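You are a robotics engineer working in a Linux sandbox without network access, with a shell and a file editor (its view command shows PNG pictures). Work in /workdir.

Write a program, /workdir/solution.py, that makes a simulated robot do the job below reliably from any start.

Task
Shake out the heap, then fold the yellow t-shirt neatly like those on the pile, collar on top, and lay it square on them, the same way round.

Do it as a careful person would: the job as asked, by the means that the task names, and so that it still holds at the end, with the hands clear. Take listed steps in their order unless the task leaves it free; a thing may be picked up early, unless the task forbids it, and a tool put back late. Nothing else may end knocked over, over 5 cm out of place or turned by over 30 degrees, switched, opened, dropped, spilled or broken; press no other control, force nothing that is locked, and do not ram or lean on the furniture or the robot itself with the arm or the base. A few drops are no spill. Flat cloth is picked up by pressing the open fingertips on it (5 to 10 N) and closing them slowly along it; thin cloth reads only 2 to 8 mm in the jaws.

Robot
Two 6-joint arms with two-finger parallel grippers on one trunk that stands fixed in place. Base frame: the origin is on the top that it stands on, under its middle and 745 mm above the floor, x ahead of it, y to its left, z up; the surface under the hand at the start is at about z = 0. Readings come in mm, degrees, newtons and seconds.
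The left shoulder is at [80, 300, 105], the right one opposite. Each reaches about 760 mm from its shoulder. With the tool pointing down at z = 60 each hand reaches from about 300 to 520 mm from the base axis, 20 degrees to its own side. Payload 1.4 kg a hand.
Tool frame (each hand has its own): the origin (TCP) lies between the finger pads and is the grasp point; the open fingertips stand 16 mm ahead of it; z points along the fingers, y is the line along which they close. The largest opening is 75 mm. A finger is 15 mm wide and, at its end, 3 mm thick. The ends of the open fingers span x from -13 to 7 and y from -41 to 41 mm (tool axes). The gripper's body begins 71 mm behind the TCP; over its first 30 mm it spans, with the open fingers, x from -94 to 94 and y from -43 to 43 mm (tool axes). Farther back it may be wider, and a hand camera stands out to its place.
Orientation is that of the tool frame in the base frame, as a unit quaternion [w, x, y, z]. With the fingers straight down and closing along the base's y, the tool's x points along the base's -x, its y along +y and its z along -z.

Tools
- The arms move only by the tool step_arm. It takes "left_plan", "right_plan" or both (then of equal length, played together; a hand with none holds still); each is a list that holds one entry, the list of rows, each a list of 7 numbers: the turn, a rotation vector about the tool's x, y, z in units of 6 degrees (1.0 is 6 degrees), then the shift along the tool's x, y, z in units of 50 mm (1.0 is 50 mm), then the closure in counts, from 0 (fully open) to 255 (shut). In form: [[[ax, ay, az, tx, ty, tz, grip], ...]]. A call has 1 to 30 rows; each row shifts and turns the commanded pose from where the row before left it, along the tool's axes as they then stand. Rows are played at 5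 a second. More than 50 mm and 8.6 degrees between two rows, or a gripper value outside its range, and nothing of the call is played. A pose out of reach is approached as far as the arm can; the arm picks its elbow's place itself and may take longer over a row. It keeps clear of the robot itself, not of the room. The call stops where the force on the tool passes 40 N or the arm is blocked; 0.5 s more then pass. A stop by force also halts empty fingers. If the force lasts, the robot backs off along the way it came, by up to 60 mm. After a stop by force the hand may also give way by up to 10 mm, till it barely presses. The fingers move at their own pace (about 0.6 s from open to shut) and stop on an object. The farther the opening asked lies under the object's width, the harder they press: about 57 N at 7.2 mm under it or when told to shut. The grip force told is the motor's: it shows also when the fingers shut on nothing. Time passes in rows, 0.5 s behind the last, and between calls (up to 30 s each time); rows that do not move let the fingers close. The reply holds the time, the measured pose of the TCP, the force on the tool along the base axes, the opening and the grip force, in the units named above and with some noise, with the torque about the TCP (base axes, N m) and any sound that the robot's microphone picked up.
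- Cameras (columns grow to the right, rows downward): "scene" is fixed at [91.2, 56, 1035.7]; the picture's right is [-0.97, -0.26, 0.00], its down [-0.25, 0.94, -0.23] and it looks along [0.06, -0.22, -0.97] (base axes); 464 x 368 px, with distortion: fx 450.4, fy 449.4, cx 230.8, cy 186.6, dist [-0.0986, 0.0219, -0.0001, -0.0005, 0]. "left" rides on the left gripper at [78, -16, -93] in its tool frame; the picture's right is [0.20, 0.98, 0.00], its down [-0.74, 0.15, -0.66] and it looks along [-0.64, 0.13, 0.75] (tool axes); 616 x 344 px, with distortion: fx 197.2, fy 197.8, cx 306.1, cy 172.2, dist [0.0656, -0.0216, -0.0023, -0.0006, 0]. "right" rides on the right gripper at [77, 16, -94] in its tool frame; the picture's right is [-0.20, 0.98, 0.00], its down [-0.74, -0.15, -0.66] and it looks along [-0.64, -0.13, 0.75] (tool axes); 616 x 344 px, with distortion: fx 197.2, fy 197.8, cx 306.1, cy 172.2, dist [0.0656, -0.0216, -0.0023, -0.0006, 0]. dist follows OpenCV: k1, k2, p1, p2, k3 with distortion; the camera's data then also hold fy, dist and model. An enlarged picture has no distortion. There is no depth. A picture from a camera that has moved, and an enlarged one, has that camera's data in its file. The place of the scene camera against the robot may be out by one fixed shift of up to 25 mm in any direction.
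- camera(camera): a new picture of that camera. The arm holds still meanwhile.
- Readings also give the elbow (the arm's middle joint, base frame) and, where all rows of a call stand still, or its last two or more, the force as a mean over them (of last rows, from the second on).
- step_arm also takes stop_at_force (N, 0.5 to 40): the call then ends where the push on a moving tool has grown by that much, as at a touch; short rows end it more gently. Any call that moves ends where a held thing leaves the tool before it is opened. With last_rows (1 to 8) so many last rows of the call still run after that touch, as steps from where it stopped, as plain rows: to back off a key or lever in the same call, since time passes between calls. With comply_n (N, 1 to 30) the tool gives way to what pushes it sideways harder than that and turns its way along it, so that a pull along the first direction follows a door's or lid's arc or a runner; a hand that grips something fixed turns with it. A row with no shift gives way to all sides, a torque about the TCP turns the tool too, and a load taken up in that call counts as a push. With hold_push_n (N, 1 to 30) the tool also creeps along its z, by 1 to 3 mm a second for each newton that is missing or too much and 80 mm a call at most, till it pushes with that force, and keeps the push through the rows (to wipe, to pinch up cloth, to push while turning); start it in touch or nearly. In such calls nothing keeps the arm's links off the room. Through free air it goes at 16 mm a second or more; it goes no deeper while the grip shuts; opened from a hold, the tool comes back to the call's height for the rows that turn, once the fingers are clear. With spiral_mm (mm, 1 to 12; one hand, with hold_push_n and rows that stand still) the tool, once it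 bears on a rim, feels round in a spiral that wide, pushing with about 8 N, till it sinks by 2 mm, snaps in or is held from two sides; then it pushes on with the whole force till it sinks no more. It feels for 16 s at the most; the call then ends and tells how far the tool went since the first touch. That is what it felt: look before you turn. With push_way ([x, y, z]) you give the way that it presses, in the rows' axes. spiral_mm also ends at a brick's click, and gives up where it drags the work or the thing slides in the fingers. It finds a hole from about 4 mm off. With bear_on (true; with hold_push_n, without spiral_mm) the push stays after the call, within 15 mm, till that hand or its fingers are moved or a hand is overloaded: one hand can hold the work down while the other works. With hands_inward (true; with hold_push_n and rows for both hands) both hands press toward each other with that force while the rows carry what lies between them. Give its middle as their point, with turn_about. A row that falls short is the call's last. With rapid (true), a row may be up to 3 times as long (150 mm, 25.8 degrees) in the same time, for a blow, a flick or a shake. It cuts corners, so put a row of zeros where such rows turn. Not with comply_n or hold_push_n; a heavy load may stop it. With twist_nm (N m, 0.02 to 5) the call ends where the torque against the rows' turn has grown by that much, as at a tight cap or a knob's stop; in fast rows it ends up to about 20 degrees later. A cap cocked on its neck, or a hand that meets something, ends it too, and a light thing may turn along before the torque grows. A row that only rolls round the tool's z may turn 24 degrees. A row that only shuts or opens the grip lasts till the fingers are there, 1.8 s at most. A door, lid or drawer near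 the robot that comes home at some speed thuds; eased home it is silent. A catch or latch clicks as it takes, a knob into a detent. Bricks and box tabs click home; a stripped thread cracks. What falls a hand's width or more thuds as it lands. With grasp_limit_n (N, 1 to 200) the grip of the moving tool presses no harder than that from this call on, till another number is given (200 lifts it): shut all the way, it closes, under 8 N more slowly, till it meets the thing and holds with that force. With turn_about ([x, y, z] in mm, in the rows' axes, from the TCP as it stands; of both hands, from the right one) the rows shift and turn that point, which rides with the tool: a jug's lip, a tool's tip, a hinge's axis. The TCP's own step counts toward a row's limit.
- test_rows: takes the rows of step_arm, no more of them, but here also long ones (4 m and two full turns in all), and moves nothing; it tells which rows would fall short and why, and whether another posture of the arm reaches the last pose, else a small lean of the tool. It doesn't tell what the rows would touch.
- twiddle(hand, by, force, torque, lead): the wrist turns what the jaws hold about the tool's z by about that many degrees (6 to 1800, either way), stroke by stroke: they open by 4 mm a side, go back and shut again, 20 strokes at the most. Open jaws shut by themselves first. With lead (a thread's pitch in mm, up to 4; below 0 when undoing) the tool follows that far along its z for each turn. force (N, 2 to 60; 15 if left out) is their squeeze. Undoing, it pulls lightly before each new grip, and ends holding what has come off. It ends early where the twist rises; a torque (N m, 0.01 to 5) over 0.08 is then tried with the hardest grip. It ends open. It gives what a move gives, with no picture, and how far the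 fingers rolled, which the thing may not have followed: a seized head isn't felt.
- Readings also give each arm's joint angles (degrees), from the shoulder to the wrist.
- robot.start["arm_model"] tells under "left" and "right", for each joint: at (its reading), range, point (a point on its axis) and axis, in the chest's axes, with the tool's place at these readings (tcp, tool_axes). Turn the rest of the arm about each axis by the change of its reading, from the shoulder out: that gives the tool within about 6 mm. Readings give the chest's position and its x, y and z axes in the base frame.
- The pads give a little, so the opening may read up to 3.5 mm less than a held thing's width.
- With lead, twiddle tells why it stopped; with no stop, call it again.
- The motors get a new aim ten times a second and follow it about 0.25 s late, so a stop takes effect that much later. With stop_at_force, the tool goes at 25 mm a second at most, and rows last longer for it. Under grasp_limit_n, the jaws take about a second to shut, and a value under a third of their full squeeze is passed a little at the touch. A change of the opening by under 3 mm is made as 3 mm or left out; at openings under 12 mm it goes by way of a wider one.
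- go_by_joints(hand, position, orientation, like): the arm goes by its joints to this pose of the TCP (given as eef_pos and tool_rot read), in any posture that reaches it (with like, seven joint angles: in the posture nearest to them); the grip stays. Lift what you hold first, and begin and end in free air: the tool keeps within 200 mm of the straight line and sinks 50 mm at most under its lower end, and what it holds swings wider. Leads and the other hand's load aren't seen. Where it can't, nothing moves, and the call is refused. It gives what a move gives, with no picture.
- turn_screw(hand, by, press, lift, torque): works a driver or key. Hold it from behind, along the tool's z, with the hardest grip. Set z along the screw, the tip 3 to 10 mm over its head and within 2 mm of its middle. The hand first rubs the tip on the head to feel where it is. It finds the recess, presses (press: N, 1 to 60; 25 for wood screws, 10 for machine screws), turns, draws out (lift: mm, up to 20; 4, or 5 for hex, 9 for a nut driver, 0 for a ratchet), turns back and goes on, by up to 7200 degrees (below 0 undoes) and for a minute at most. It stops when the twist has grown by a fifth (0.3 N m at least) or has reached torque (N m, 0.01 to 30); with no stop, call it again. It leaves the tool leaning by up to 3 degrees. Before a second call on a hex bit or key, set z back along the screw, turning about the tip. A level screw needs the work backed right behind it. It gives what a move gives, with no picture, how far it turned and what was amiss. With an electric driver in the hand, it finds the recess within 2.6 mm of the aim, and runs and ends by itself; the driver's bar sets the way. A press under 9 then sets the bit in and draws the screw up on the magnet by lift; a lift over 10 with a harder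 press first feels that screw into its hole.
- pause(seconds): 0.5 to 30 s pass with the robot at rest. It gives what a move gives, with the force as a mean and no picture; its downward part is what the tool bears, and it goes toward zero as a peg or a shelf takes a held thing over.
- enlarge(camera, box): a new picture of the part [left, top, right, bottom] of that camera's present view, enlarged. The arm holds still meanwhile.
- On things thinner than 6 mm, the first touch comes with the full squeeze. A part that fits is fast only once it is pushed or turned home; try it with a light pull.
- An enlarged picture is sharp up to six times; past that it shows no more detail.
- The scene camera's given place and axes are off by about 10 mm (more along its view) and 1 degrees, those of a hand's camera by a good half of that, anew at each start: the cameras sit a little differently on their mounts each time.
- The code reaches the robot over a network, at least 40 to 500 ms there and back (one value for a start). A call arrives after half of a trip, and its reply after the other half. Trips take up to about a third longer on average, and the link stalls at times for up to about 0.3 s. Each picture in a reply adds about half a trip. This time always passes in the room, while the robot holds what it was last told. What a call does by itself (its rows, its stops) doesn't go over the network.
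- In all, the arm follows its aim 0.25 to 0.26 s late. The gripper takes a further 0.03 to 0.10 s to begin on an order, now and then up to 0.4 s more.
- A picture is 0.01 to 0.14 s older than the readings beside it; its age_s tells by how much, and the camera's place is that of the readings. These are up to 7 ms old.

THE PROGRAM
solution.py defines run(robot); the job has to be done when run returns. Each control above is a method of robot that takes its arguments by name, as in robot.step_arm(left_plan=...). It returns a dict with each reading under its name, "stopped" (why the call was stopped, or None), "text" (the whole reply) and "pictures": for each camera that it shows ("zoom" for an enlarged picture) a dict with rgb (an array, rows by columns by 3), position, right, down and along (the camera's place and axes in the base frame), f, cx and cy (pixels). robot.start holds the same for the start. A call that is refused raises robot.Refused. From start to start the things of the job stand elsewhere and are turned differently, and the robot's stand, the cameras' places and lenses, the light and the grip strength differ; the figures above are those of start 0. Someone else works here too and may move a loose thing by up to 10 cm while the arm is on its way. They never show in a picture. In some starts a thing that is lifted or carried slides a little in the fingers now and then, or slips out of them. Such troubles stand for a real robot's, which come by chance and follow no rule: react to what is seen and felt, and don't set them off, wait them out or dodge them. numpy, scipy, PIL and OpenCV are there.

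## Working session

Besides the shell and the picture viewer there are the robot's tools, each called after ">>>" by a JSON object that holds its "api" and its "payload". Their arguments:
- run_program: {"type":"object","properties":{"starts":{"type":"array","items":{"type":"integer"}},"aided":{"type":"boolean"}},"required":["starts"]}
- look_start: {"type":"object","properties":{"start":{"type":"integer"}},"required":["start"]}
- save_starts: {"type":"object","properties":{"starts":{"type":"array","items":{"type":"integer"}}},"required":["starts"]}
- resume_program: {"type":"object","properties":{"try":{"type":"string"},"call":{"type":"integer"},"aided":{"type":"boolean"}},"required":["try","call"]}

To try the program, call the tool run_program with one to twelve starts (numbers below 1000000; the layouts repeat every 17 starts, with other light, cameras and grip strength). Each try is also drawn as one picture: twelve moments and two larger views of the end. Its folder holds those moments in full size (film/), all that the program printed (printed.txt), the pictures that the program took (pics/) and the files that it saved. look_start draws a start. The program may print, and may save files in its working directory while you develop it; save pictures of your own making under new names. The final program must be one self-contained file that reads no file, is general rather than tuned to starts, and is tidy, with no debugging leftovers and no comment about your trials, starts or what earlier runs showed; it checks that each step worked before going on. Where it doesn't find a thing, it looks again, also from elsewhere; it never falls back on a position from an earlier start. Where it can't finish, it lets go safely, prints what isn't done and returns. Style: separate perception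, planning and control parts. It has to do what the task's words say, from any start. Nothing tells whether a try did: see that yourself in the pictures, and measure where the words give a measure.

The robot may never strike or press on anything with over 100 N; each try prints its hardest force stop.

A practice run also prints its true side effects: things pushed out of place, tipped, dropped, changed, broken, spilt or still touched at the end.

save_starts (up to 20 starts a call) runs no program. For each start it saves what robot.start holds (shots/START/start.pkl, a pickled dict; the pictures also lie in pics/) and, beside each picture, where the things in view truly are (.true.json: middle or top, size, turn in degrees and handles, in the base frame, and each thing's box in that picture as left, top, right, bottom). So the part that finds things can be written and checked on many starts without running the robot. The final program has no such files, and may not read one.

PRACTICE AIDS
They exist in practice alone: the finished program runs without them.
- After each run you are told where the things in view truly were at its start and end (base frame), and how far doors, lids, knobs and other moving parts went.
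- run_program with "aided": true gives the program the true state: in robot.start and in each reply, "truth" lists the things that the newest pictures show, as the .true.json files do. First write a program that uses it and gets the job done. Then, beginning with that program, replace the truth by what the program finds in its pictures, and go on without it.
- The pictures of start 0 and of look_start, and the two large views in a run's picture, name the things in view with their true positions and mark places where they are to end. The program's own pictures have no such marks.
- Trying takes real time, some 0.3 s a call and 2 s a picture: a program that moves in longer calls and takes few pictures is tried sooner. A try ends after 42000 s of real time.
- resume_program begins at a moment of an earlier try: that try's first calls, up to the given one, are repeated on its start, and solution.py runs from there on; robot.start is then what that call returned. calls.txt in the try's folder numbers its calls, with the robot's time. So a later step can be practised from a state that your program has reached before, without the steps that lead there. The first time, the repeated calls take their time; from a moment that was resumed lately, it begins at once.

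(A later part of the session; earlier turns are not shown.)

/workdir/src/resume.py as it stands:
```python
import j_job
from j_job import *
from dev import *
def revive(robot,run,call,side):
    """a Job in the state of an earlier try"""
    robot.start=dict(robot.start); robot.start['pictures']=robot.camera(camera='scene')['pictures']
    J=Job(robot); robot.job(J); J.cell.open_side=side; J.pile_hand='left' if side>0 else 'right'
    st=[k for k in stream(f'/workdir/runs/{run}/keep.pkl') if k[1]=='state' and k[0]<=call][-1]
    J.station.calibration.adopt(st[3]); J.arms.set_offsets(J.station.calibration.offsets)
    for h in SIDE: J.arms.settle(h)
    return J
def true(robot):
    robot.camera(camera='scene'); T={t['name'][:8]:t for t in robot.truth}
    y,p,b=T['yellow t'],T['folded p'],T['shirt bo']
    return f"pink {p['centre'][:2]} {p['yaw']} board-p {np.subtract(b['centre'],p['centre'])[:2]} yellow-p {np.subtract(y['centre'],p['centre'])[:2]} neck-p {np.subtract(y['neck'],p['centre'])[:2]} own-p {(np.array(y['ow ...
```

```bash
cd /workdir; ls; ls src tmp | head -150; cat solution.py
```

```text
pics
runs
shots
solution.py
src
start0
tmp
src:
__pycache__
a_head.py
b_sight.py
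c_reach.py
ctl0.py
d_calib.py
dev.py
e_arms.py
f_station.py
g_shirt.py
h_moves.py
i_plans.py
j_job.py
kin.py
resume.py
x_ops.py

tmp:
__pycache__
a.png
b.png
body.pkl
brief.sh
build.py
built.py
c1.py
c10.py
c11.py
c12.py
c13.py
c14.py
c15.py
c16.py
c17.py
c18.py
c2.py
c3.pkl
c3.py
c4.py
c5.py
c6.py
c7.py
c8.py
c9.py
d1.py
d2.py
d3.py
d4.py
d5.py
d6.py
d7.py
d8.py
d9.py
dev_err.py
dry.sh
e1.py
e10.py
e11.py
e12.py
e13.py
e14.py
e14_1.pkl
e14_10.pkl
e14_11.pkl
e14_12.pkl
e14_13.pkl
e14_14.pkl
e14_15.pkl
e14_3.pkl
e14_7.pkl
e14_8.pkl
e14_9.pkl
e15.py
e16.py
e17.py
e18.py
e19.py
e2.py
e20.py
e21.py
e22.py
e23.py
e24.py
e29.py
e29b.py
e29c.py
e29d.py
e3.py
e31.py
e4.py
e5.py
e6.py
e7.py
e8.py
e9.py
ed.py
err.txt
f1.py
f2.py
f3.py
f_start0
f_start1
f_start10
f_start11
f_start12
f_start13
f_start14
f_start15
f_start16
f_start2
f_start20
f_start21
f_start22
f_start23
f_start24
f_start26
f_start27
f_start3
f_start31
f_start33
f_start4
f_start5
f_start6
f_start7
f_start8
f_start9
fake.py
fin.py
g.py
g1.py
g2.py
g3.py
gaps.py
geo.py
h2.py
h3.py
h4.py
h5.py
h6.py
h7.py
h8.py
h9.py
hm.py
i1.py
j1.py
j2.py
j3.py
j4.py
j5.py
import sys; sys.path.insert(0,'/workdir/src')
from resume import *
@guarded
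def run(robot):
    J=revive(robot,'029_start143',360,1); robot.probing=True; robot.stage='7'
    J.pile=Frame([412.1,142.8],3.3,FOLDED_MIDDLE); J.home=Frame([151.7,676.9],21.6,FOLDED_MIDDLE); J.top=(yellow,PACKET_TOP)
    robot.note('T',true(robot))
    try: J.return_pile()
    finally: robot.note('T',true(robot))
```

```bash
cd /workdir; wc -l src/*.py; cat src/j_job.py
```

```text
    65 src/a_head.py
   173 src/b_sight.py
   340 src/c_reach.py
    41 src/ctl0.py
   157 src/d_calib.py
    89 src/dev.py
   118 src/e_arms.py
   191 src/f_station.py
   132 src/g_shirt.py
   224 src/h_moves.py
   531 src/i_plans.py
   266 src/j_job.py
    30 src/kin.py
    15 src/resume.py
    38 src/x_ops.py
  2410 total
from h_moves import *
# =============================================================================
# The job
# =============================================================================

PACKET_TOP = PILE_TOP + 28.0
FLAT_FIT, FOLDED_FIT, EDGE_TOLERANCE = 0.62, 0.45, 25.0


class Job:
    def __init__(self, robot):
        self.station = Station(robot)
        self.handler = Handler(self.station)
        self.arms, self.cell = self.station.arms, self.station.cell
        self.cloth = self.shape = self.frame = self.fit = None
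        self.pile_hand = self.pile_place = self.home = self.pile = None
        self.top, self.surveys = (pink, PILE_TOP), [9, 7]

    def prepare(self):
        self.pile_hand, glimpsed = self.station.spot_pile()
        self.cell.open_side = SIDE[self.pile_hand]
        area, centre = patch_in(self.station.view_from_above(self.pile_hand, glimpsed), *self.top)
        self.pile_place = centre if area else glimpsed
        self.station.robot.note('pile at', glimpsed, area, centre)  # DEV
        self.station.calibrate(self.pile_place)
        self.home = self.pile = self.find_pile(self.pile_place)

    def locate(self, shape, guess, shift=80, turn=25):
        """Looks at the shirt, which should have this shape, and tells how well it has."""
        self.cloth, self.shape = self.station.look(15.0 if shape is FOLDED else 4.0), shape
        self.frame, self.fit = match(self.cloth, shape, guess, shift, turn)
        self.station.robot.show(None, self.cloth.rgb, [], [self.cloth.outline, self.frame.place(shape)])  # DEV
        self.station.robot.note('located', self.station.robot.name, self.frame.origin, round(self.frame.heading, 1), round(self.fit, 2), self.cloth.area)  # DEV
        return self.fit

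    def stage(self, number, name):  # DEV
        self.station.robot.stage, self.station.robot.name, self.station.robot.probing = number, name, bool(number)  # DEV
# DEV
    @staticmethod
    def check(fine, trouble):
        if not fine:
            raise Untidy(trouble)

    def insist(self, step, *arguments):
        """Takes a step; where the fingers miss the cloth, looks again and repeats it."""
        for _ in range(3):
            try:
                return step(*arguments)
            except Missed as trouble:
                self.station.robot.note('Missed', trouble)  # DEV
                if self.frame:
                    self.locate(self.shape, self.frame, 110, 15)
        return step(*arguments)

    def hang_by_tips(self, skirt, askew):
        self.cloth, self.frame = self.station.look(), None
        self.station.robot.show('heap', self.cloth.rgb, [grip.point for grip in tip_grips(self.cloth, skirt, askew)[0].values()])  # DEV
        self.handler.shake_out(tip_grips(self.cloth, skirt, askew), self.cloth, BY_CUFFS)
        return self.locate(pattern(end=295), Frame([480, 45 * self.cell.open_side], 180))

    def hang_by_hem(self):
        self.handler.shake_out([hem_grips(self.cloth, self.frame, slack) for slack in ((9, -27), (54, -63))], self.cloth, BY_HEM)
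        return self.locate(pattern(), Frame([155, 0], BY_HEM.slant * self.cell.open_side))

    def hang_by_flank(self):
        side, hands = self.cell.open_side, (self.pile_hand, OTHER[self.pile_hand])
        self.handler.shake_out([dict(zip(hands, flank_grips(self.cloth, self.frame, side)))], self.cloth, BY_FLANK)
        self.locate(SKIRT, Frame([340, 120 * side], -90 * side))

    def survey(self):
        if self.surveys:
            self.station.survey(self.cloth, self.frame, self.surveys.pop(0))
            self.locate(self.shape, self.frame, 30, 5)

    def spread_out(self):
        """Shakes the shirt out by its tips until its hem shows, and then by the hem until all of it lies flat.

        The hands cannot turn the folded shirt right round, so the way that the pile faces decides which face has to be up now.
        """
        askew, face_up = False, abs(self.pile.heading) < 90
        flips = V.get('flips', 0)  # DEV
        for _ in range(10):
            if _ >= V.get('hangs', 10): break  # DEV
            skirt = self.frame and find_skirt(self.cloth, self.frame)
            try:
                if skirt:
                    self.shape, self.frame = SKIRT, skirt
                    self.survey()
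                    self.stage('1', 'hem')  # DEV
                    with contextlib.suppress(NoWay, Missed):
                        if self.insist(self.hang_by_hem) > FLAT_FIT and abs(self.frame.heading) < 12:
                            if flips: flips -= 1; self.stage('', 'flank'); self.insist(self.hang_by_flank); continue  # DEV
                            if (self.cloth.flower is not None) == face_up:
                                return self.survey()
                            self.stage('', 'flank')  # DEV
                            self.insist(self.hang_by_flank)
                        continue
                self.stage('', 'cuff')  # DEV
                self.insist(self.hang_by_tips, skirt, askew)
                askew = True
            except Slipped:
                self.station.robot.note('Slipped')  # DEV
                self.frame, askew = None, False
        raise Setback("the shirt does not come to lie flat")

    def hang_by_side(self, folded):
        """Lays the shirt out face down, hanging from the line of its first fold, or from that fold if it is there."""
        side, hands = self.cell.open_side, (self.pile_hand, OTHER[self.pile_hand])
        if folded:
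            self.handler.shake_out([fold_edge_grips(self.cloth, self.frame, -side, slack) for slack in (18, 36)], self.cloth, BY_FOLD)
        else:
            self.handler.shake_out([dict(zip(hands, fold_line_grips(self.cloth, self.frame, side, inset)))
                                    for inset in (15, 24, 35, 50)], self.cloth, BY_FOLD_LINE)
        return self.locate(without_corner(pattern([-side]), side), Frame([312, 212 * side], -90 * side))

    def turn_over(self):
        self.stage('2', 'sidehang')  # DEV
        for number in range(4):
            self.check(self.insist(self.hang_by_side, number > 0) > FOLDED_FIT, "the shirt did not land flat when it was turned over")
            self.stage(f'2{"abcd"[number]}', 'rehang')  # DEV
            if number < V.get('rehang', 0): continue  # DEV
            if has_corner(self.cloth, self.frame, self.cell.open_side) and 288 < self.frame.origin[0] < 332:
                return

    def fold_side(self, side, folded):
        """Folds in what sticks out on one side, with both hands at once if they can."""
        moves = side_fold(self.cloth, self.frame, side)
        if not moves:
            return
        try:
            self.handler.carry([moves], self.cloth, 40.0, 10.0)
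        except NoWay:
            self.station.robot.note('one by one')  # DEV
            for move in moves:
                self.handler.carry([[move]], self.cloth, 40.0, 10.0)
        self.locate(pattern(folded), self.frame, 20, 5)

    def fold_sides(self):
        """Folds both sides over the back; a shirt that lies face up is turned over with the first of them."""
        side = self.cell.open_side
        if self.cloth.flower is None:
            self.stage('2', 'side')  # DEV
            self.insist(self.fold_side, side, [side])
            side = -side
        else:
            self.turn_over()
        self.stage('3', 'side')  # DEV
        self.insist(self.fold_side, side, (1, -1))
        self.stage('', 'tuck')  # DEV
        for side in (-side, side):
            with contextlib.suppress(NoWay, Missed):
                self.insist(self.fold_side, side, (1, -1))
        self.check(self.fit > FOLDED_FIT, "the sides are not folded in straight")

    def fold_across(self):
        self.handler.carry(cross_folds(self.cloth, self.frame), self.cloth)
        self.check(self.locate(FOLDED, self.frame, 40, 10) > FOLDED_FIT, "the hem did not come to lie on the shoulders")

    def see_top(self, place):
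        colour, z = self.top
        return self.station.look_at_pile(self.pile_hand, place, colour, z - 6)

    def find_pile(self, place):
        """The frame of the pile that stands near a place."""
        for _ in range(3):
            top = self.see_top(place)
            if np.linalg.norm(top.centre - place) < 30:
                break
            place = top.centre
        pile, fit = folded_frame(top, self.pile)
        self.station.robot.show('pile', top.rgb, [top.flower], [top.outline, pile.place(PILED)])  # DEV
        self.station.robot.note('pile', pile.place(FOLDED_MIDDLE), round(pile.heading, 1), round(fit, 2), top.area, pile.local(top.flower), self.station.robot.things())  # DEV
        return pile

    def way_onto(self, pile):
        """Moves by which the hands can lay the shirt on a pile that stands there, or None."""
        self.cell.pile = pile
        options = (stacking(self.cloth, self.frame, pile, span) for span in FOLD_SPANS)
        return next((moves for moves in options if any(carries(self.cell, self.arms.now, moves, 45.0))), None)

    def fetch_pile(self):
        """Slides the pile to where both hands reach it."""
        self.home = self.pile = self.find_pile(self.pile_place)
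        for goal in itertools.islice(filter(self.way_onto, pile_places(self.cloth, self.pile)), 3):
            self.station.robot.note('goal', goal.place(FOLDED_MIDDLE), goal.heading)  # DEV
            self.cell.pile = None
            path, self.pile = dragging(self.cell, self.pile_hand, self.pile, goal), goal
            self.pile = self.find_pile(self.handler.drag(self.pile_hand, path))
            if self.way_onto(self.pile):
                return
        raise NoWay("there is no place where both hands reach the pile")

    def lay_on(self):
        self.check(self.fit > FOLDED_FIT, "the folded shirt has come apart")
        moves = self.way_onto(self.pile)
        if not moves:
            raise NoWay("the hands cannot take the shirt to the pile")
        self.handler.carry([moves], self.cloth)
        self.top = (yellow, PACKET_TOP)

    def inspect(self):
        """Whether the shirt lies face up and square on the pile."""
        top = self.see_top(self.pile.place(FOLDED_MIDDLE))
        self.station.robot.show('top', top.rgb, [], [top.outline, self.pile.place(PILED)])  # DEV
        self.station.robot.note('margins', margins(top, self.pile), top.flower is not None and self.pile.local(top.flower), self.station.robot.things())  # DEV
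        self.station.robot.close_ups(self)  # DEV
        return top.flower is not None and abs(margins(top, self.pile)).max() < EDGE_TOLERANCE

    def return_pile(self):
        """Pushes the board back to its place stroke by stroke, and looks after each where the top shirt has got to."""
        self.cell.pile, home = None, self.home.place(FOLDED_MIDDLE)
        outline = self.pile.local(self.see_top(self.pile.place(FOLDED_MIDDLE)).outline[::8])
        for _ in range(9):
            middle = self.pile.place(FOLDED_MIDDLE)
            if np.linalg.norm(middle - home) < 22:
                break
            goal = home if abs(middle[1]) > abs(home[1]) - 45 else slide_corner(self.home, self.pile)
            path, way, guess = pushing(self.cell, self.pile_hand, self.pile, goal, self.home.heading)
            self.handler.push(self.pile_hand, path, way)
            top = self.see_top(guess.place(FOLDED_MIDDLE))
            self.pile, fit = match(top, outline, Frame(top.centre, guess.heading, outline.mean(0)), 20, 30)
            self.station.robot.show('back', top.rgb, [], [top.outline, self.pile.place(outline)])  # DEV
            self.station.robot.note('back', guess.place(FOLDED_MIDDLE), round(guess.heading), '->', self.pile.place(FOLDED_MIDDLE), round(self.pile.heading), round(fit, 2), self.station.robot.things())  # DEV
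        self.station.robot.close_ups(self, 'home')  # DEV
        if np.linalg.norm(self.pile.place(FOLDED_MIDDLE) - home) > 40 or abs(wrap(self.pile.heading - self.home.heading)) > 25:
            raise Setback("the pile is not quite back in its place")

    def shake_and_fold(self):
        self.spread_out()
        self.fold_sides()
        self.stage('4', 'half')  # DEV
        self.insist(self.fold_across)

    def do(self):
        self.prepare()
        try:
            self.shake_and_fold()
        except Setback as trouble:
            print(f"Starting over: {trouble}.")
            self.station.robot.note('Setback', trouble)  # DEV
            if V.get('once'): raise  # DEV
            self.handler.put_down()
            self.frame = None
            self.shake_and_fold()
        self.fetch_pile()
        self.stage('5', 'half')  # DEV
        self.insist(self.lay_on)
        self.check(self.inspect(), "the shirt does not lie square on the pile")

    def tidy_up(self):
        self.handler.put_down()
        if V.get('stay'): return  # DEV
        if self.pile is not self.home:
            self.return_pile()


def run(robot):
    job, troubles = Job(robot), []
    robot.job(job)  # DEV
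    for part in (job.do, job.tidy_up, job.station.withdraw):
        try:
            part()
        except (Setback, robot.Refused) as trouble:
            robot.trace()  # DEV
            troubles.append(str(trouble))
    print(f"Not done: {'; '.join(troubles)}." if troubles else "The shirt lies folded on the pile.")
```

```bash
cd /workdir; cat src/a_head.py src/c_reach.py
```

```text
"""Shake out a heaped t-shirt, fold it, and lay it on the pile of folded shirts.

Lengths are in mm and angles in degrees, in the robot's base frame.
"""
import contextlib
import itertools
import re
from typing import NamedTuple

import cv2
import numpy as np
from scipy import ndimage
from scipy.optimize import least_squares
from scipy.spatial.distance import cdist
from scipy.spatial.transform import Rotation

SIDE = {"left": 1.0, "right": -1.0}
OTHER = {"left": "right", "right": "left"}
V = {}  # DEV


class Setback(Exception):
    """A step did not have the effect that it should have had."""


class NoWay(Setback):
    """A step was not begun, because the arms cannot make it."""


class Missed(Setback):
    """The fingers came up empty, and the cloth lies as before."""


class Slipped(Setback):
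    """Cloth has left the fingers that held it."""


class Untidy(Setback):
    """The cloth has not taken the shape that a fold should give it."""


class Bumped(Setback):
    """A move was stopped by force."""


def unit(v):
    v = np.asarray(v, float)
    return v / max(np.linalg.norm(v), 1e-9)


def direction(angle):
    return np.array([np.cos(np.radians(angle)), np.sin(np.radians(angle))])


def bearing(v):
    return float(np.degrees(np.arctan2(v[1], v[0])))


def wrap(angle, period=360.0):
    return (angle + period / 2) % period - period / 2


def turned(points, angle):
    c, s = direction(angle)
    return np.asarray(points, float) @ np.array([[c, s], [-s, c]])
from g_shirt import *
# =============================================================================
# Planning: the arms' reach and paths
# =============================================================================
# A pose is (x, y, z, spin, lean_x, lean_y): the tool points down, is spun about the
# vertical, and is then leant so that the fingers point towards (lean_x, lean_y).

UPPER_ARM, FOREARM, FOREARM_OFFSET, WRIST_LINK = 264.0, 245.0, 60.0, 74.0
TOOL_LENGTH, TOOL_OFFSET, FINGERTIP, OPEN, EMPTY_GAP = 166.3, 44.0, 16.0, 75.0, 0.4
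SHOULDER_HEIGHT, SHOULDER_OFFSET = 105.0, 20.0
JOINT_LIMITS = np.array([[-140.0, -60.0, 0.0, -85.5, -78.0, -115.0], [140.0, 115.0, 170.0, 85.5, 78.0, 115.0]])
UP = np.array([0.0, 0.0, 1.0, 0.0, 0.0, 0.0])
LEAN_STEP = 6.0
LEANS = np.stack(np.meshgrid(*[np.arange(-120.0, 121.0, LEAN_STEP)] * 2, indexing="ij"), -1)


def foot(hand):
    return np.array([60.0, 300.0 * SIDE[hand]])


def pose(xy, z, spin, tilt=0.0):
    """A pose whose fingers close along a level line, tilted about that line."""
    return np.array([xy[0], xy[1], z, spin, *(tilt * direction(spin))])


def tool_axes(poses):
    poses = np.asarray(poses, float)
    flat = poses.reshape(-1, 6)
    spin = np.radians(flat[:, 3])
    down = np.zeros((len(flat), 3, 3))
    down[:, 0, 0], down[:, 1, 0] = -np.cos(spin), -np.sin(spin)
    down[:, 0, 1], down[:, 1, 1] = -np.sin(spin), np.cos(spin)
    down[:, 2, 2] = -1.0
    lean = Rotation.from_rotvec(np.c_[flat[:, 5], -flat[:, 4], np.zeros(len(flat))], degrees=True)
    return (lean.as_matrix() @ down).reshape(poses.shape[:-1] + (3, 3))


def on_tips(poses):
    """The poses moved back so that the fingertips, not the TCP, are at their points."""
    poses = np.array(poses, float)
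    axes = tool_axes(poses)
    poses[..., :3] -= FINGERTIP * axes[..., 2]
    poses[..., 2] += 5.5 * abs(axes[..., 2, 0])
    return poses


def tips_of(poses):
    return poses[..., :3] + FINGERTIP * tool_axes(poses)[..., 2]


def stroked(poses, shift, cant):
    """The poses with their fingertips shifted along the line of closing, and canted farther that way."""
    line, poses = direction(poses[..., 3] + 90).T, poses.copy()
    poses[..., :2] += (shift - FINGERTIP * np.radians(cant)) * line
    poses[..., 4:] += cant * line
    return poses


def obliquity(skew):
    """How much longer a stroke has to be that is turned by that angle."""
    return 1 / np.maximum(abs(np.cos(np.radians(skew))), 0.75)


def pose_from_axes(position, axes, near_spin):
    lean = unit(axes[:2, 2]) * np.degrees(np.arccos(np.clip(-axes[2, 2], -1, 1)))
    down = Rotation.from_rotvec([-lean[1], lean[0], 0.0], degrees=True).as_matrix() @ axes
    return np.array([*position, near_spin + wrap(bearing(-down[:2, 0]) - near_spin), *lean])


def dot(a, b):
    return np.einsum("...i,...i", a, b)


def arm_plane(swing):
    """The level directions along and across the arm, and a function for the directions in its plane."""
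    out = np.stack([np.cos(swing), np.sin(swing), np.zeros_like(swing)], -1)
    across = np.stack([-out[..., 1], out[..., 0], out[..., 2]], -1)
    return out, across, lambda angle: np.sin(angle)[..., None] * out + np.cos(angle)[..., None] * UP[:3]


def joint_angles(hand, tcp, axes):
    """Inverse kinematics: the six joint angles in radians, and the room left to full stretch and to the arm's axis."""
    x, y, z = axes[..., 0], axes[..., 1], axes[..., 2]
    rel = tcp - TOOL_OFFSET * x - TOOL_LENGTH * z - [*foot(hand), SHOULDER_HEIGHT]
    swing = np.arctan2(rel[..., 1], rel[..., 0])
    out, across, ray = arm_plane(swing)
    pitch = np.arctan2(-z[..., 2], dot(z, out))
    radius = np.hypot(rel[..., 0], rel[..., 1])
    r, h = radius - SHOULDER_OFFSET - WRIST_LINK * np.cos(pitch), rel[..., 2] + WRIST_LINK * np.sin(pitch)
    span, fore = np.hypot(r, h), np.hypot(FOREARM, FOREARM_OFFSET)
    bend = np.arccos(np.clip((span**2 - UPPER_ARM**2 - fore**2) / (2 * UPPER_ARM * fore), -1, 1))
    shoulder = np.arctan2(r, h) - np.arctan2(fore * np.sin(bend), UPPER_ARM + fore * np.cos(bend))
    elbow = bend + np.arctan2(FOREARM_OFFSET, FOREARM)
    back = ray(pitch)
    angles = [swing, shoulder, elbow, pitch - shoulder - elbow + np.pi / 2, np.arcsin(np.clip(dot(z, across), -1, 1)),
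              np.arctan2(dot(y, back), -dot(x, back))]
    return np.stack(angles, -1), np.minimum((UPPER_ARM + fore - 5 - span) / 2, (radius - 70) / 4)


def linkage(hand, angles):
    """Forward kinematics: the TCP, the tool's axes, and the centres of balls that cover the arm."""
    swing, shoulder, elbow, nod, yaw, roll = np.moveaxis(angles, -1, 0)
    out, across, ray = arm_plane(swing)
    base = np.array([*foot(hand), SHOULDER_HEIGHT])
    joint = base + SHOULDER_OFFSET * out + UPPER_ARM * ray(shoulder)
    along, ahead, back = ray(shoulder + elbow), ray(shoulder + elbow + nod), ray(shoulder + elbow + nod - np.pi / 2)
    bar = joint + FOREARM_OFFSET * ray(shoulder + elbow - np.pi / 2)
    wrist = bar + FOREARM * along + WRIST_LINK * ahead
    yaw, roll = yaw[..., None], roll[..., None]
    z, aside = np.cos(yaw) * ahead + np.sin(yaw) * across, np.cos(yaw) * across - np.sin(yaw) * ahead
    x, y = np.sin(roll) * aside - np.cos(roll) * back, np.cos(roll) * aside + np.sin(roll) * back
    tcp = wrist + TOOL_OFFSET * x + TOOL_LENGTH * z
    balls = [joint, bar + 54 * along, bar + 140 * along, bar + FOREARM * along, wrist + 65 * back, wrist,
             tcp - TOOL_OFFSET * x - 100 * z, tcp + 78 * x - 16 * SIDE[hand] * y - 93 * z, tcp - 20 * x - 45 * z,
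             (base + joint) / 2]
    return tcp, np.stack([x, y, z], -1), np.stack(balls, -2)


def offset_tool(hand, tcp, axes, offsets):
    """Where the tool is when each joint is turned on by its offset."""
    angles = joint_angles(hand, tcp, axes)[0]
    moved, turned_axes, _ = linkage(hand, angles + offsets)
    return tcp + moved - linkage(hand, angles)[0], turned_axes


BALL_RADII = np.array([57.0, 50.0, 42.0, 48.0, 44.0, 40.0, 58.0, 30.0, 38.0, 48.0])
ARM_GAP = 22.0
HAND_BALLS, HAND_RADII, CAMERA_BALL = slice(6, 9), np.array([60.0, 30.0, 55.0]), 7


def resample(path, ticks):
    return np.stack([np.interp(ticks, np.arange(len(path)), column) for column in path.T], 1)


class Cell:
    """The space that the arms keep to: off the wall ahead, the mast, and the wall and shelf at the sides."""
    FRONT, BACK, FLANK = 630.0, -170.0, 425.0
    EAVES, HEADROOM = 188.0, np.array([400.0, 388.0, 378.0, 372.0, 362.0, 362.0, 345.0, 380.0, 365.0, 400.0])

    def __init__(self):
        self.open_side, self.pile = 0.0, None
        self.offsets = {hand: np.zeros(6) for hand in SIDE}

    def clearance(self, hand, balls):
        x, y, z = balls[..., 0], balls[..., 1], balls[..., 2]
        aside = np.where(y * self.open_side > 0, 0.0, abs(y)) + BALL_RADII
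        room = np.minimum.reduce([
            self.FRONT - x - BALL_RADII, x - BALL_RADII - self.BACK, self.FLANK - aside,
            np.maximum(self.EAVES - aside, self.HEADROOM - z), np.hypot(x, y) - BALL_RADII - 35.0, z - BALL_RADII + 8.0])
        if self.pile:
            beside = np.maximum(abs(self.pile.local(balls[..., :2]) - FOLDED_MIDDLE) - FOLDED_SIZE / 2, 0)
            room = np.minimum(room, np.hypot(np.linalg.norm(beside, axis=-1), np.maximum(z - PILE_TOP, 0)) - BALL_RADII + 4.0)
        grip = balls[..., HAND_BALLS, :]
        x, y, z = grip[..., 0], grip[..., 1], grip[..., 2]
        base = np.array([*foot(hand), 105.0])
        upper = balls[..., :1, :] - base
        share = np.clip(((grip - base) * upper).sum(-1) / (upper**2).sum(-1), 0, 1)
        beyond_plate = np.maximum(abs(np.stack([x, abs(y), z], -1) - [60.0, 300.0, 0.0]) - [36.0, 100.0, 20.0], 0)
        own = np.minimum.reduce([
            np.linalg.norm(grip - base - share[..., None] * upper, axis=-1) - 72.0,
            np.hypot(np.hypot(x - 60.0, abs(y) - 300.0), np.maximum(z - 105.0, 0)) - 76.0,
            np.linalg.norm(beyond_plate, axis=-1) - 38.0,
            np.hypot(np.maximum(np.hypot(x, y) - 55.0, 0), np.maximum(z - 30.0, 0)) - 35.0]) - HAND_RADII
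        return np.minimum(room.min(-1), own.min(-1))

    def strain(self, hand, poses, other=None):
        """0 where a pose is comfortable, 1 at the edge of what is allowed, and more beyond it."""
        angles, room = joint_angles(hand, poses[..., :3], tool_axes(poses))
        motors = np.degrees(angles - self.offsets[hand])
        room = np.minimum(room, np.minimum(motors - JOINT_LIMITS[0], JOINT_LIMITS[1] - motors).min(-1))
        balls = linkage(hand, angles)[2]
        gap = self.clearance(hand, balls)
        if other is not None:
            centres, radii = other
            square = ((balls**2).sum(-1)[..., None] + (centres**2).sum(-1)[..., None, :]
                      - 2 * balls @ np.swapaxes(centres, -1, -2))
            between = np.sqrt(np.maximum(square, 0)) - BALL_RADII[:, None] - radii
            gap = np.minimum(gap, between.min((-1, -2)) - ARM_GAP)
        return np.maximum(np.maximum(1 - room / 5.0, 1 - gap / 10.0), 0.0)

    @staticmethod
    def obstacle(hand, poses):
        return linkage(hand, joint_angles(hand, poses[..., :3], tool_axes(poses))[0])[2], BALL_RADII

    def choices(self, hand, tip, spin, slack=(0, 0), cants=(0.0,), lean=(0.0, 0.0), stroke=(0.0, 0.0)):
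        """Poses with the fingertips at a point that can also make a stroke along the line of closing.

        Gives pairs of poses, before and after that, and their costs, cheapest first. A cant raises one of the fingers.
        """
        heading = bearing(tip[:2] - foot(hand))
        spins, tilt, cant = np.reshape(np.meshgrid(spin + np.arange(min(slack), max(slack) + 1, 9), range(-52, 45, 8), cants), (3, -1))
        leans = tilt * direction(spins) + cant * direction(spins + 90)
        poses = on_tips(np.c_[np.tile(tip, (len(spins), 1)), spins, leans.T])
        pairs = np.stack([poses, stroked(poses, stroke[0] * obliquity(spins - spin)[:, None], stroke[1]) - 4 * UP], 1)
        strain = self.strain(hand, pairs).max(1)
        cost = (4 * strain**2 + 1.5 * np.minimum(self.strain(hand, pairs[:, 1] + 70 * UP), 1) + ((spins - spin) / 27)**2
                + ((poses[:, 4:] - lean)**2).sum(1) / 40**2 + ((spins - heading) / 110)**2)
        order = [k for k in np.argsort(cost) if strain[k] < 0.85 and abs(spins[k] - heading) < 160]
        return pairs[order], cost[order]

    def gaps(self, lefts, rights):
        """The gap between the arms for each pose of the left hand with each pose of the right one."""
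        others = self.obstacle("right", rights)[0].reshape(-1, 3)
        return np.array([(cdist(balls, others).reshape(len(balls), len(rights), -1) - BALL_RADII[:, None, None] - BALL_RADII)
                         .min((0, 2)) for balls in self.obstacle("left", lefts)[0]])

    def matches(self, choices, now):
        """Ways to pick one pose for each hand with the arms clear of each other, as (cost, poses), cheapest first."""
        both = {hand: choices.get(hand, (np.tile(now[hand], (1, 2, 1)), np.zeros(1))) for hand in SIDE}
        (lefts, left_cost), (rights, right_cost) = both.values()
        if not len(lefts) or not len(rights):
            return []
        gap = np.minimum(*(self.gaps(lefts[:, k], rights[:, k]) for k in (0, 1)))
        cost = np.where(gap > ARM_GAP + 3, left_cost[:, None] + right_cost + np.maximum(2.5 - gap / 20, 0), np.inf)
        best = zip(*np.unravel_index(np.argsort(cost, axis=None)[:40], cost.shape))
        return [(cost[i, j], {hand: both[hand][0][k, 0] for hand, k in zip(SIDE, (i, j)) if hand in choices})
                for i, j in best if np.isfinite(cost[i, j])]

    def lean_path(self, hand, path, firm, other):
        """Leans the tool along a path as little as is needed; `firm` marks poses to be kept as they are."""
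        if self.strain(hand, path, other).max() < 0.7:
            return path
        shape = LEANS.shape[:2]
        effort = (LEANS**2).sum(-1) / 900.0
        steps = [(i, j) for i in (-1, 0, 1) for j in (-1, 0, 1)]
        pinned = np.flatnonzero(firm)
        total, trace = np.zeros(shape), []
        for k, p in enumerate(path):
            trial = np.broadcast_to(p, shape + (6,)).copy()
            trial[..., 4:] += LEANS
            usable = abs(LEANS).max(-1) <= LEAN_STEP * abs(pinned - k).min()
            usable &= (np.linalg.norm(trial[..., 4:], axis=-1) < 112) & (trial[..., 4:] @ unit(p[:2] - foot(hand)) > -45)
            usable |= effort == 0
            strain = self.strain(hand, trial[usable], (other[0][k], other[1]))
            cost = np.full(shape, 1e9)
            cost[usable] = effort[usable] + 10 * strain**2 + 300 * np.maximum(strain - 0.8, 0)
            padded = np.pad(total, 1, constant_values=1e12)
            options = np.stack([padded[1 + i:1 + i + shape[0], 1 + j:1 + j + shape[1]] + 1.0 * (i * i + j * j)
                                for i, j in steps])
            trace.append(options.argmin(0))
            total = cost + options.min(0)
        node, leans = np.unravel_index(total.argmin(), shape), []
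        for came in trace[::-1]:
            leans.append(LEANS[node])
            node = tuple(np.add(node, steps[came[node]]))
        rough, smooth = path.copy(), path.copy()
        rough[:, 4:] += leans[::-1]
        smooth[:, 4:] += ndimage.gaussian_filter1d(np.array(leans[::-1]), 1.2, axis=0, mode="nearest")
        fine = (self.strain(hand, smooth, other) < np.maximum(self.strain(hand, rough, other), 0.8)) & ~firm
        return np.where(fine[:, None], smooth, rough)

    def worst_strain(self, now, paths):
        """The highest strain on the paths, not counting a strain that they start with and ease."""
        worst = 0.0
        for hand, path in paths.items():
            strain = self.strain(hand, path, self.obstacle(OTHER[hand], paths.get(OTHER[hand], now[OTHER[hand]])))
            eased = np.flatnonzero(strain <= 0.9)
            worst = max(worst, strain[eased[0] if len(eased) else -1:].max(), 2 * (strain.max() - max(strain[0], 0.5)))
        return worst

    def plan(self, now, keys, firm_keys=(), step=16.0):
        """Fine paths through each moving hand's key poses, where the keys lie on them, and their worst strain."""
        keys = {hand: np.vstack([now[hand], *way]) for hand, way in keys.items()}
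        counts = np.ceil(np.maximum(spacing(keys, step, step / 2), 1e-3))
        marks = np.r_[0, np.cumsum(counts)].astype(int)
        ticks = np.arange(marks[-1] + 1)
        firm = np.isin(ticks, [0, *marks[1:][list(firm_keys)]])
        paths = {hand: np.tile(now[hand], (len(ticks), 1)) for hand in SIDE}
        for hand, way in keys.items():
            paths[hand] = resample(way, np.interp(ticks, marks, np.arange(len(marks))))
        order = sorted(keys, key=lambda hand: SIDE[hand] * self.open_side)
        for hand in order:
            other = paths[OTHER[hand]]
            first_of_two = len(order) == 2 and hand == order[0]
            obstacle = (other[:, None, :3], np.array([55.0])) if first_of_two else self.obstacle(OTHER[hand], other)
            paths[hand] = self.lean_path(hand, paths[hand], firm, obstacle)
        if len(order) == 2 and self.worst_strain(now, paths) > 1.0:
            for hand in order:
                paths[hand] = self.lean_path(hand, paths[hand], firm, self.obstacle(OTHER[hand], paths[OTHER[hand]]))
        paths = {hand: paths[hand] for hand in keys}
        return paths, marks, self.worst_strain(now, paths)

    def caution(self, now, paths):
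        """For each step of the paths, 0 where the arms are far apart, rising to 1 where they pass closely."""
        left, right = (self.obstacle(hand, paths.get(hand, now[hand][None]))[0] for hand in SIDE)
        gap = (np.linalg.norm(left[:, :, None] - right[:, None], axis=-1) - BALL_RADII[:, None] - BALL_RADII).min((1, 2))
        return np.interp(np.minimum(gap[1:], gap[:-1]), [ARM_GAP + 10, ARM_GAP + 45], [1, 0])

    def rows(self, now, keys, firm_keys, pace, turn_pace):
        """Clear paths with one pose a row, or None. `pace` is in mm a row: one value, or one for each key."""
        for step in (16.0, 7.0):
            paths, marks, strain = self.plan(now, keys, firm_keys, step)
            if strain <= 1.0:
                break
        else:
            return None
        least = self.caution(now, paths) * spacing(paths, 32.0, 10.0)
        for slowing in (1.0, 0.6, 0.35):
            ticks = [0.0]
            for first, last, speed in zip(marks, marks[1:], np.broadcast_to(pace, len(marks) - 1)):
                part = {hand: path[first:last + 1] for hand, path in paths.items()}
                length = np.r_[0, np.cumsum(np.maximum(spacing(part, speed, turn_pace), least[first:last]) + 1e-9)] / slowing
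                ticks += list(first + np.interp(np.linspace(0, length[-1], max(int(length[-1] + 0.95), 1) + 1)[1:],
                                                length, np.arange(len(length))))
            coarse = {hand: resample(path, ticks) for hand, path in paths.items()}
            between = {hand: resample(path, np.arange(0, len(path) - 0.9, 0.25)) for hand, path in coarse.items()}
            if self.worst_strain(now, between) <= 1.1:
                return coarse
        return paths

    def hop(self, now, targets, height, detour):
        keys = {}
        for hand, target in targets.items():
            first, last = (p + max(height - p[2], 0.0) * UP for p in (now[hand], target))
            middle = (first + last) / 2
            middle[:2] += detour * ([420.0, 130.0 * SIDE[hand]] - middle[:2])
            keys[hand] = [first, middle, last, target]
        fresh = [k for k in range(4) if k == 3 or (detour or k != 1) and any(
            abs(way[k] - (way[3] if k else now[hand])).max() > 1 for hand, way in keys.items())]
        return self.rows(now, {hand: [way[k] for k in fresh] for hand, way in keys.items()}, [-1], 85.0, 20.0)

    def route(self, now, targets, height):
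        """Legs that bring empty hands to their targets, together or one after the other, or None."""
        for level, detour in ((height, 0.0), (0.7 * height, 0.0), (height, 1.0), (0.7 * height, 0.7), (0.0, 0.0), (0.0, 0.7)):
            paths = self.hop(now, targets, level, detour)
            if paths is not None:
                return [paths]
        for hand in targets if len(targets) == 2 else ():
            first = self.route(now, {hand: targets[hand]}, height)
            second = first and self.route({**now, hand: targets[hand]}, {OTHER[hand]: targets[OTHER[hand]]}, height)
            if second:
                return first + second
        return None


def spacing(paths, pace, turn_pace):
    """How many rows each step of these simultaneous paths takes."""
    steps = np.array([np.diff(path, axis=0) for path in paths.values()])
    return np.maximum(np.linalg.norm(steps[..., :3], axis=-1) / pace,
                      np.linalg.norm(steps[..., 3:], axis=-1) / turn_pace).max(0)
```

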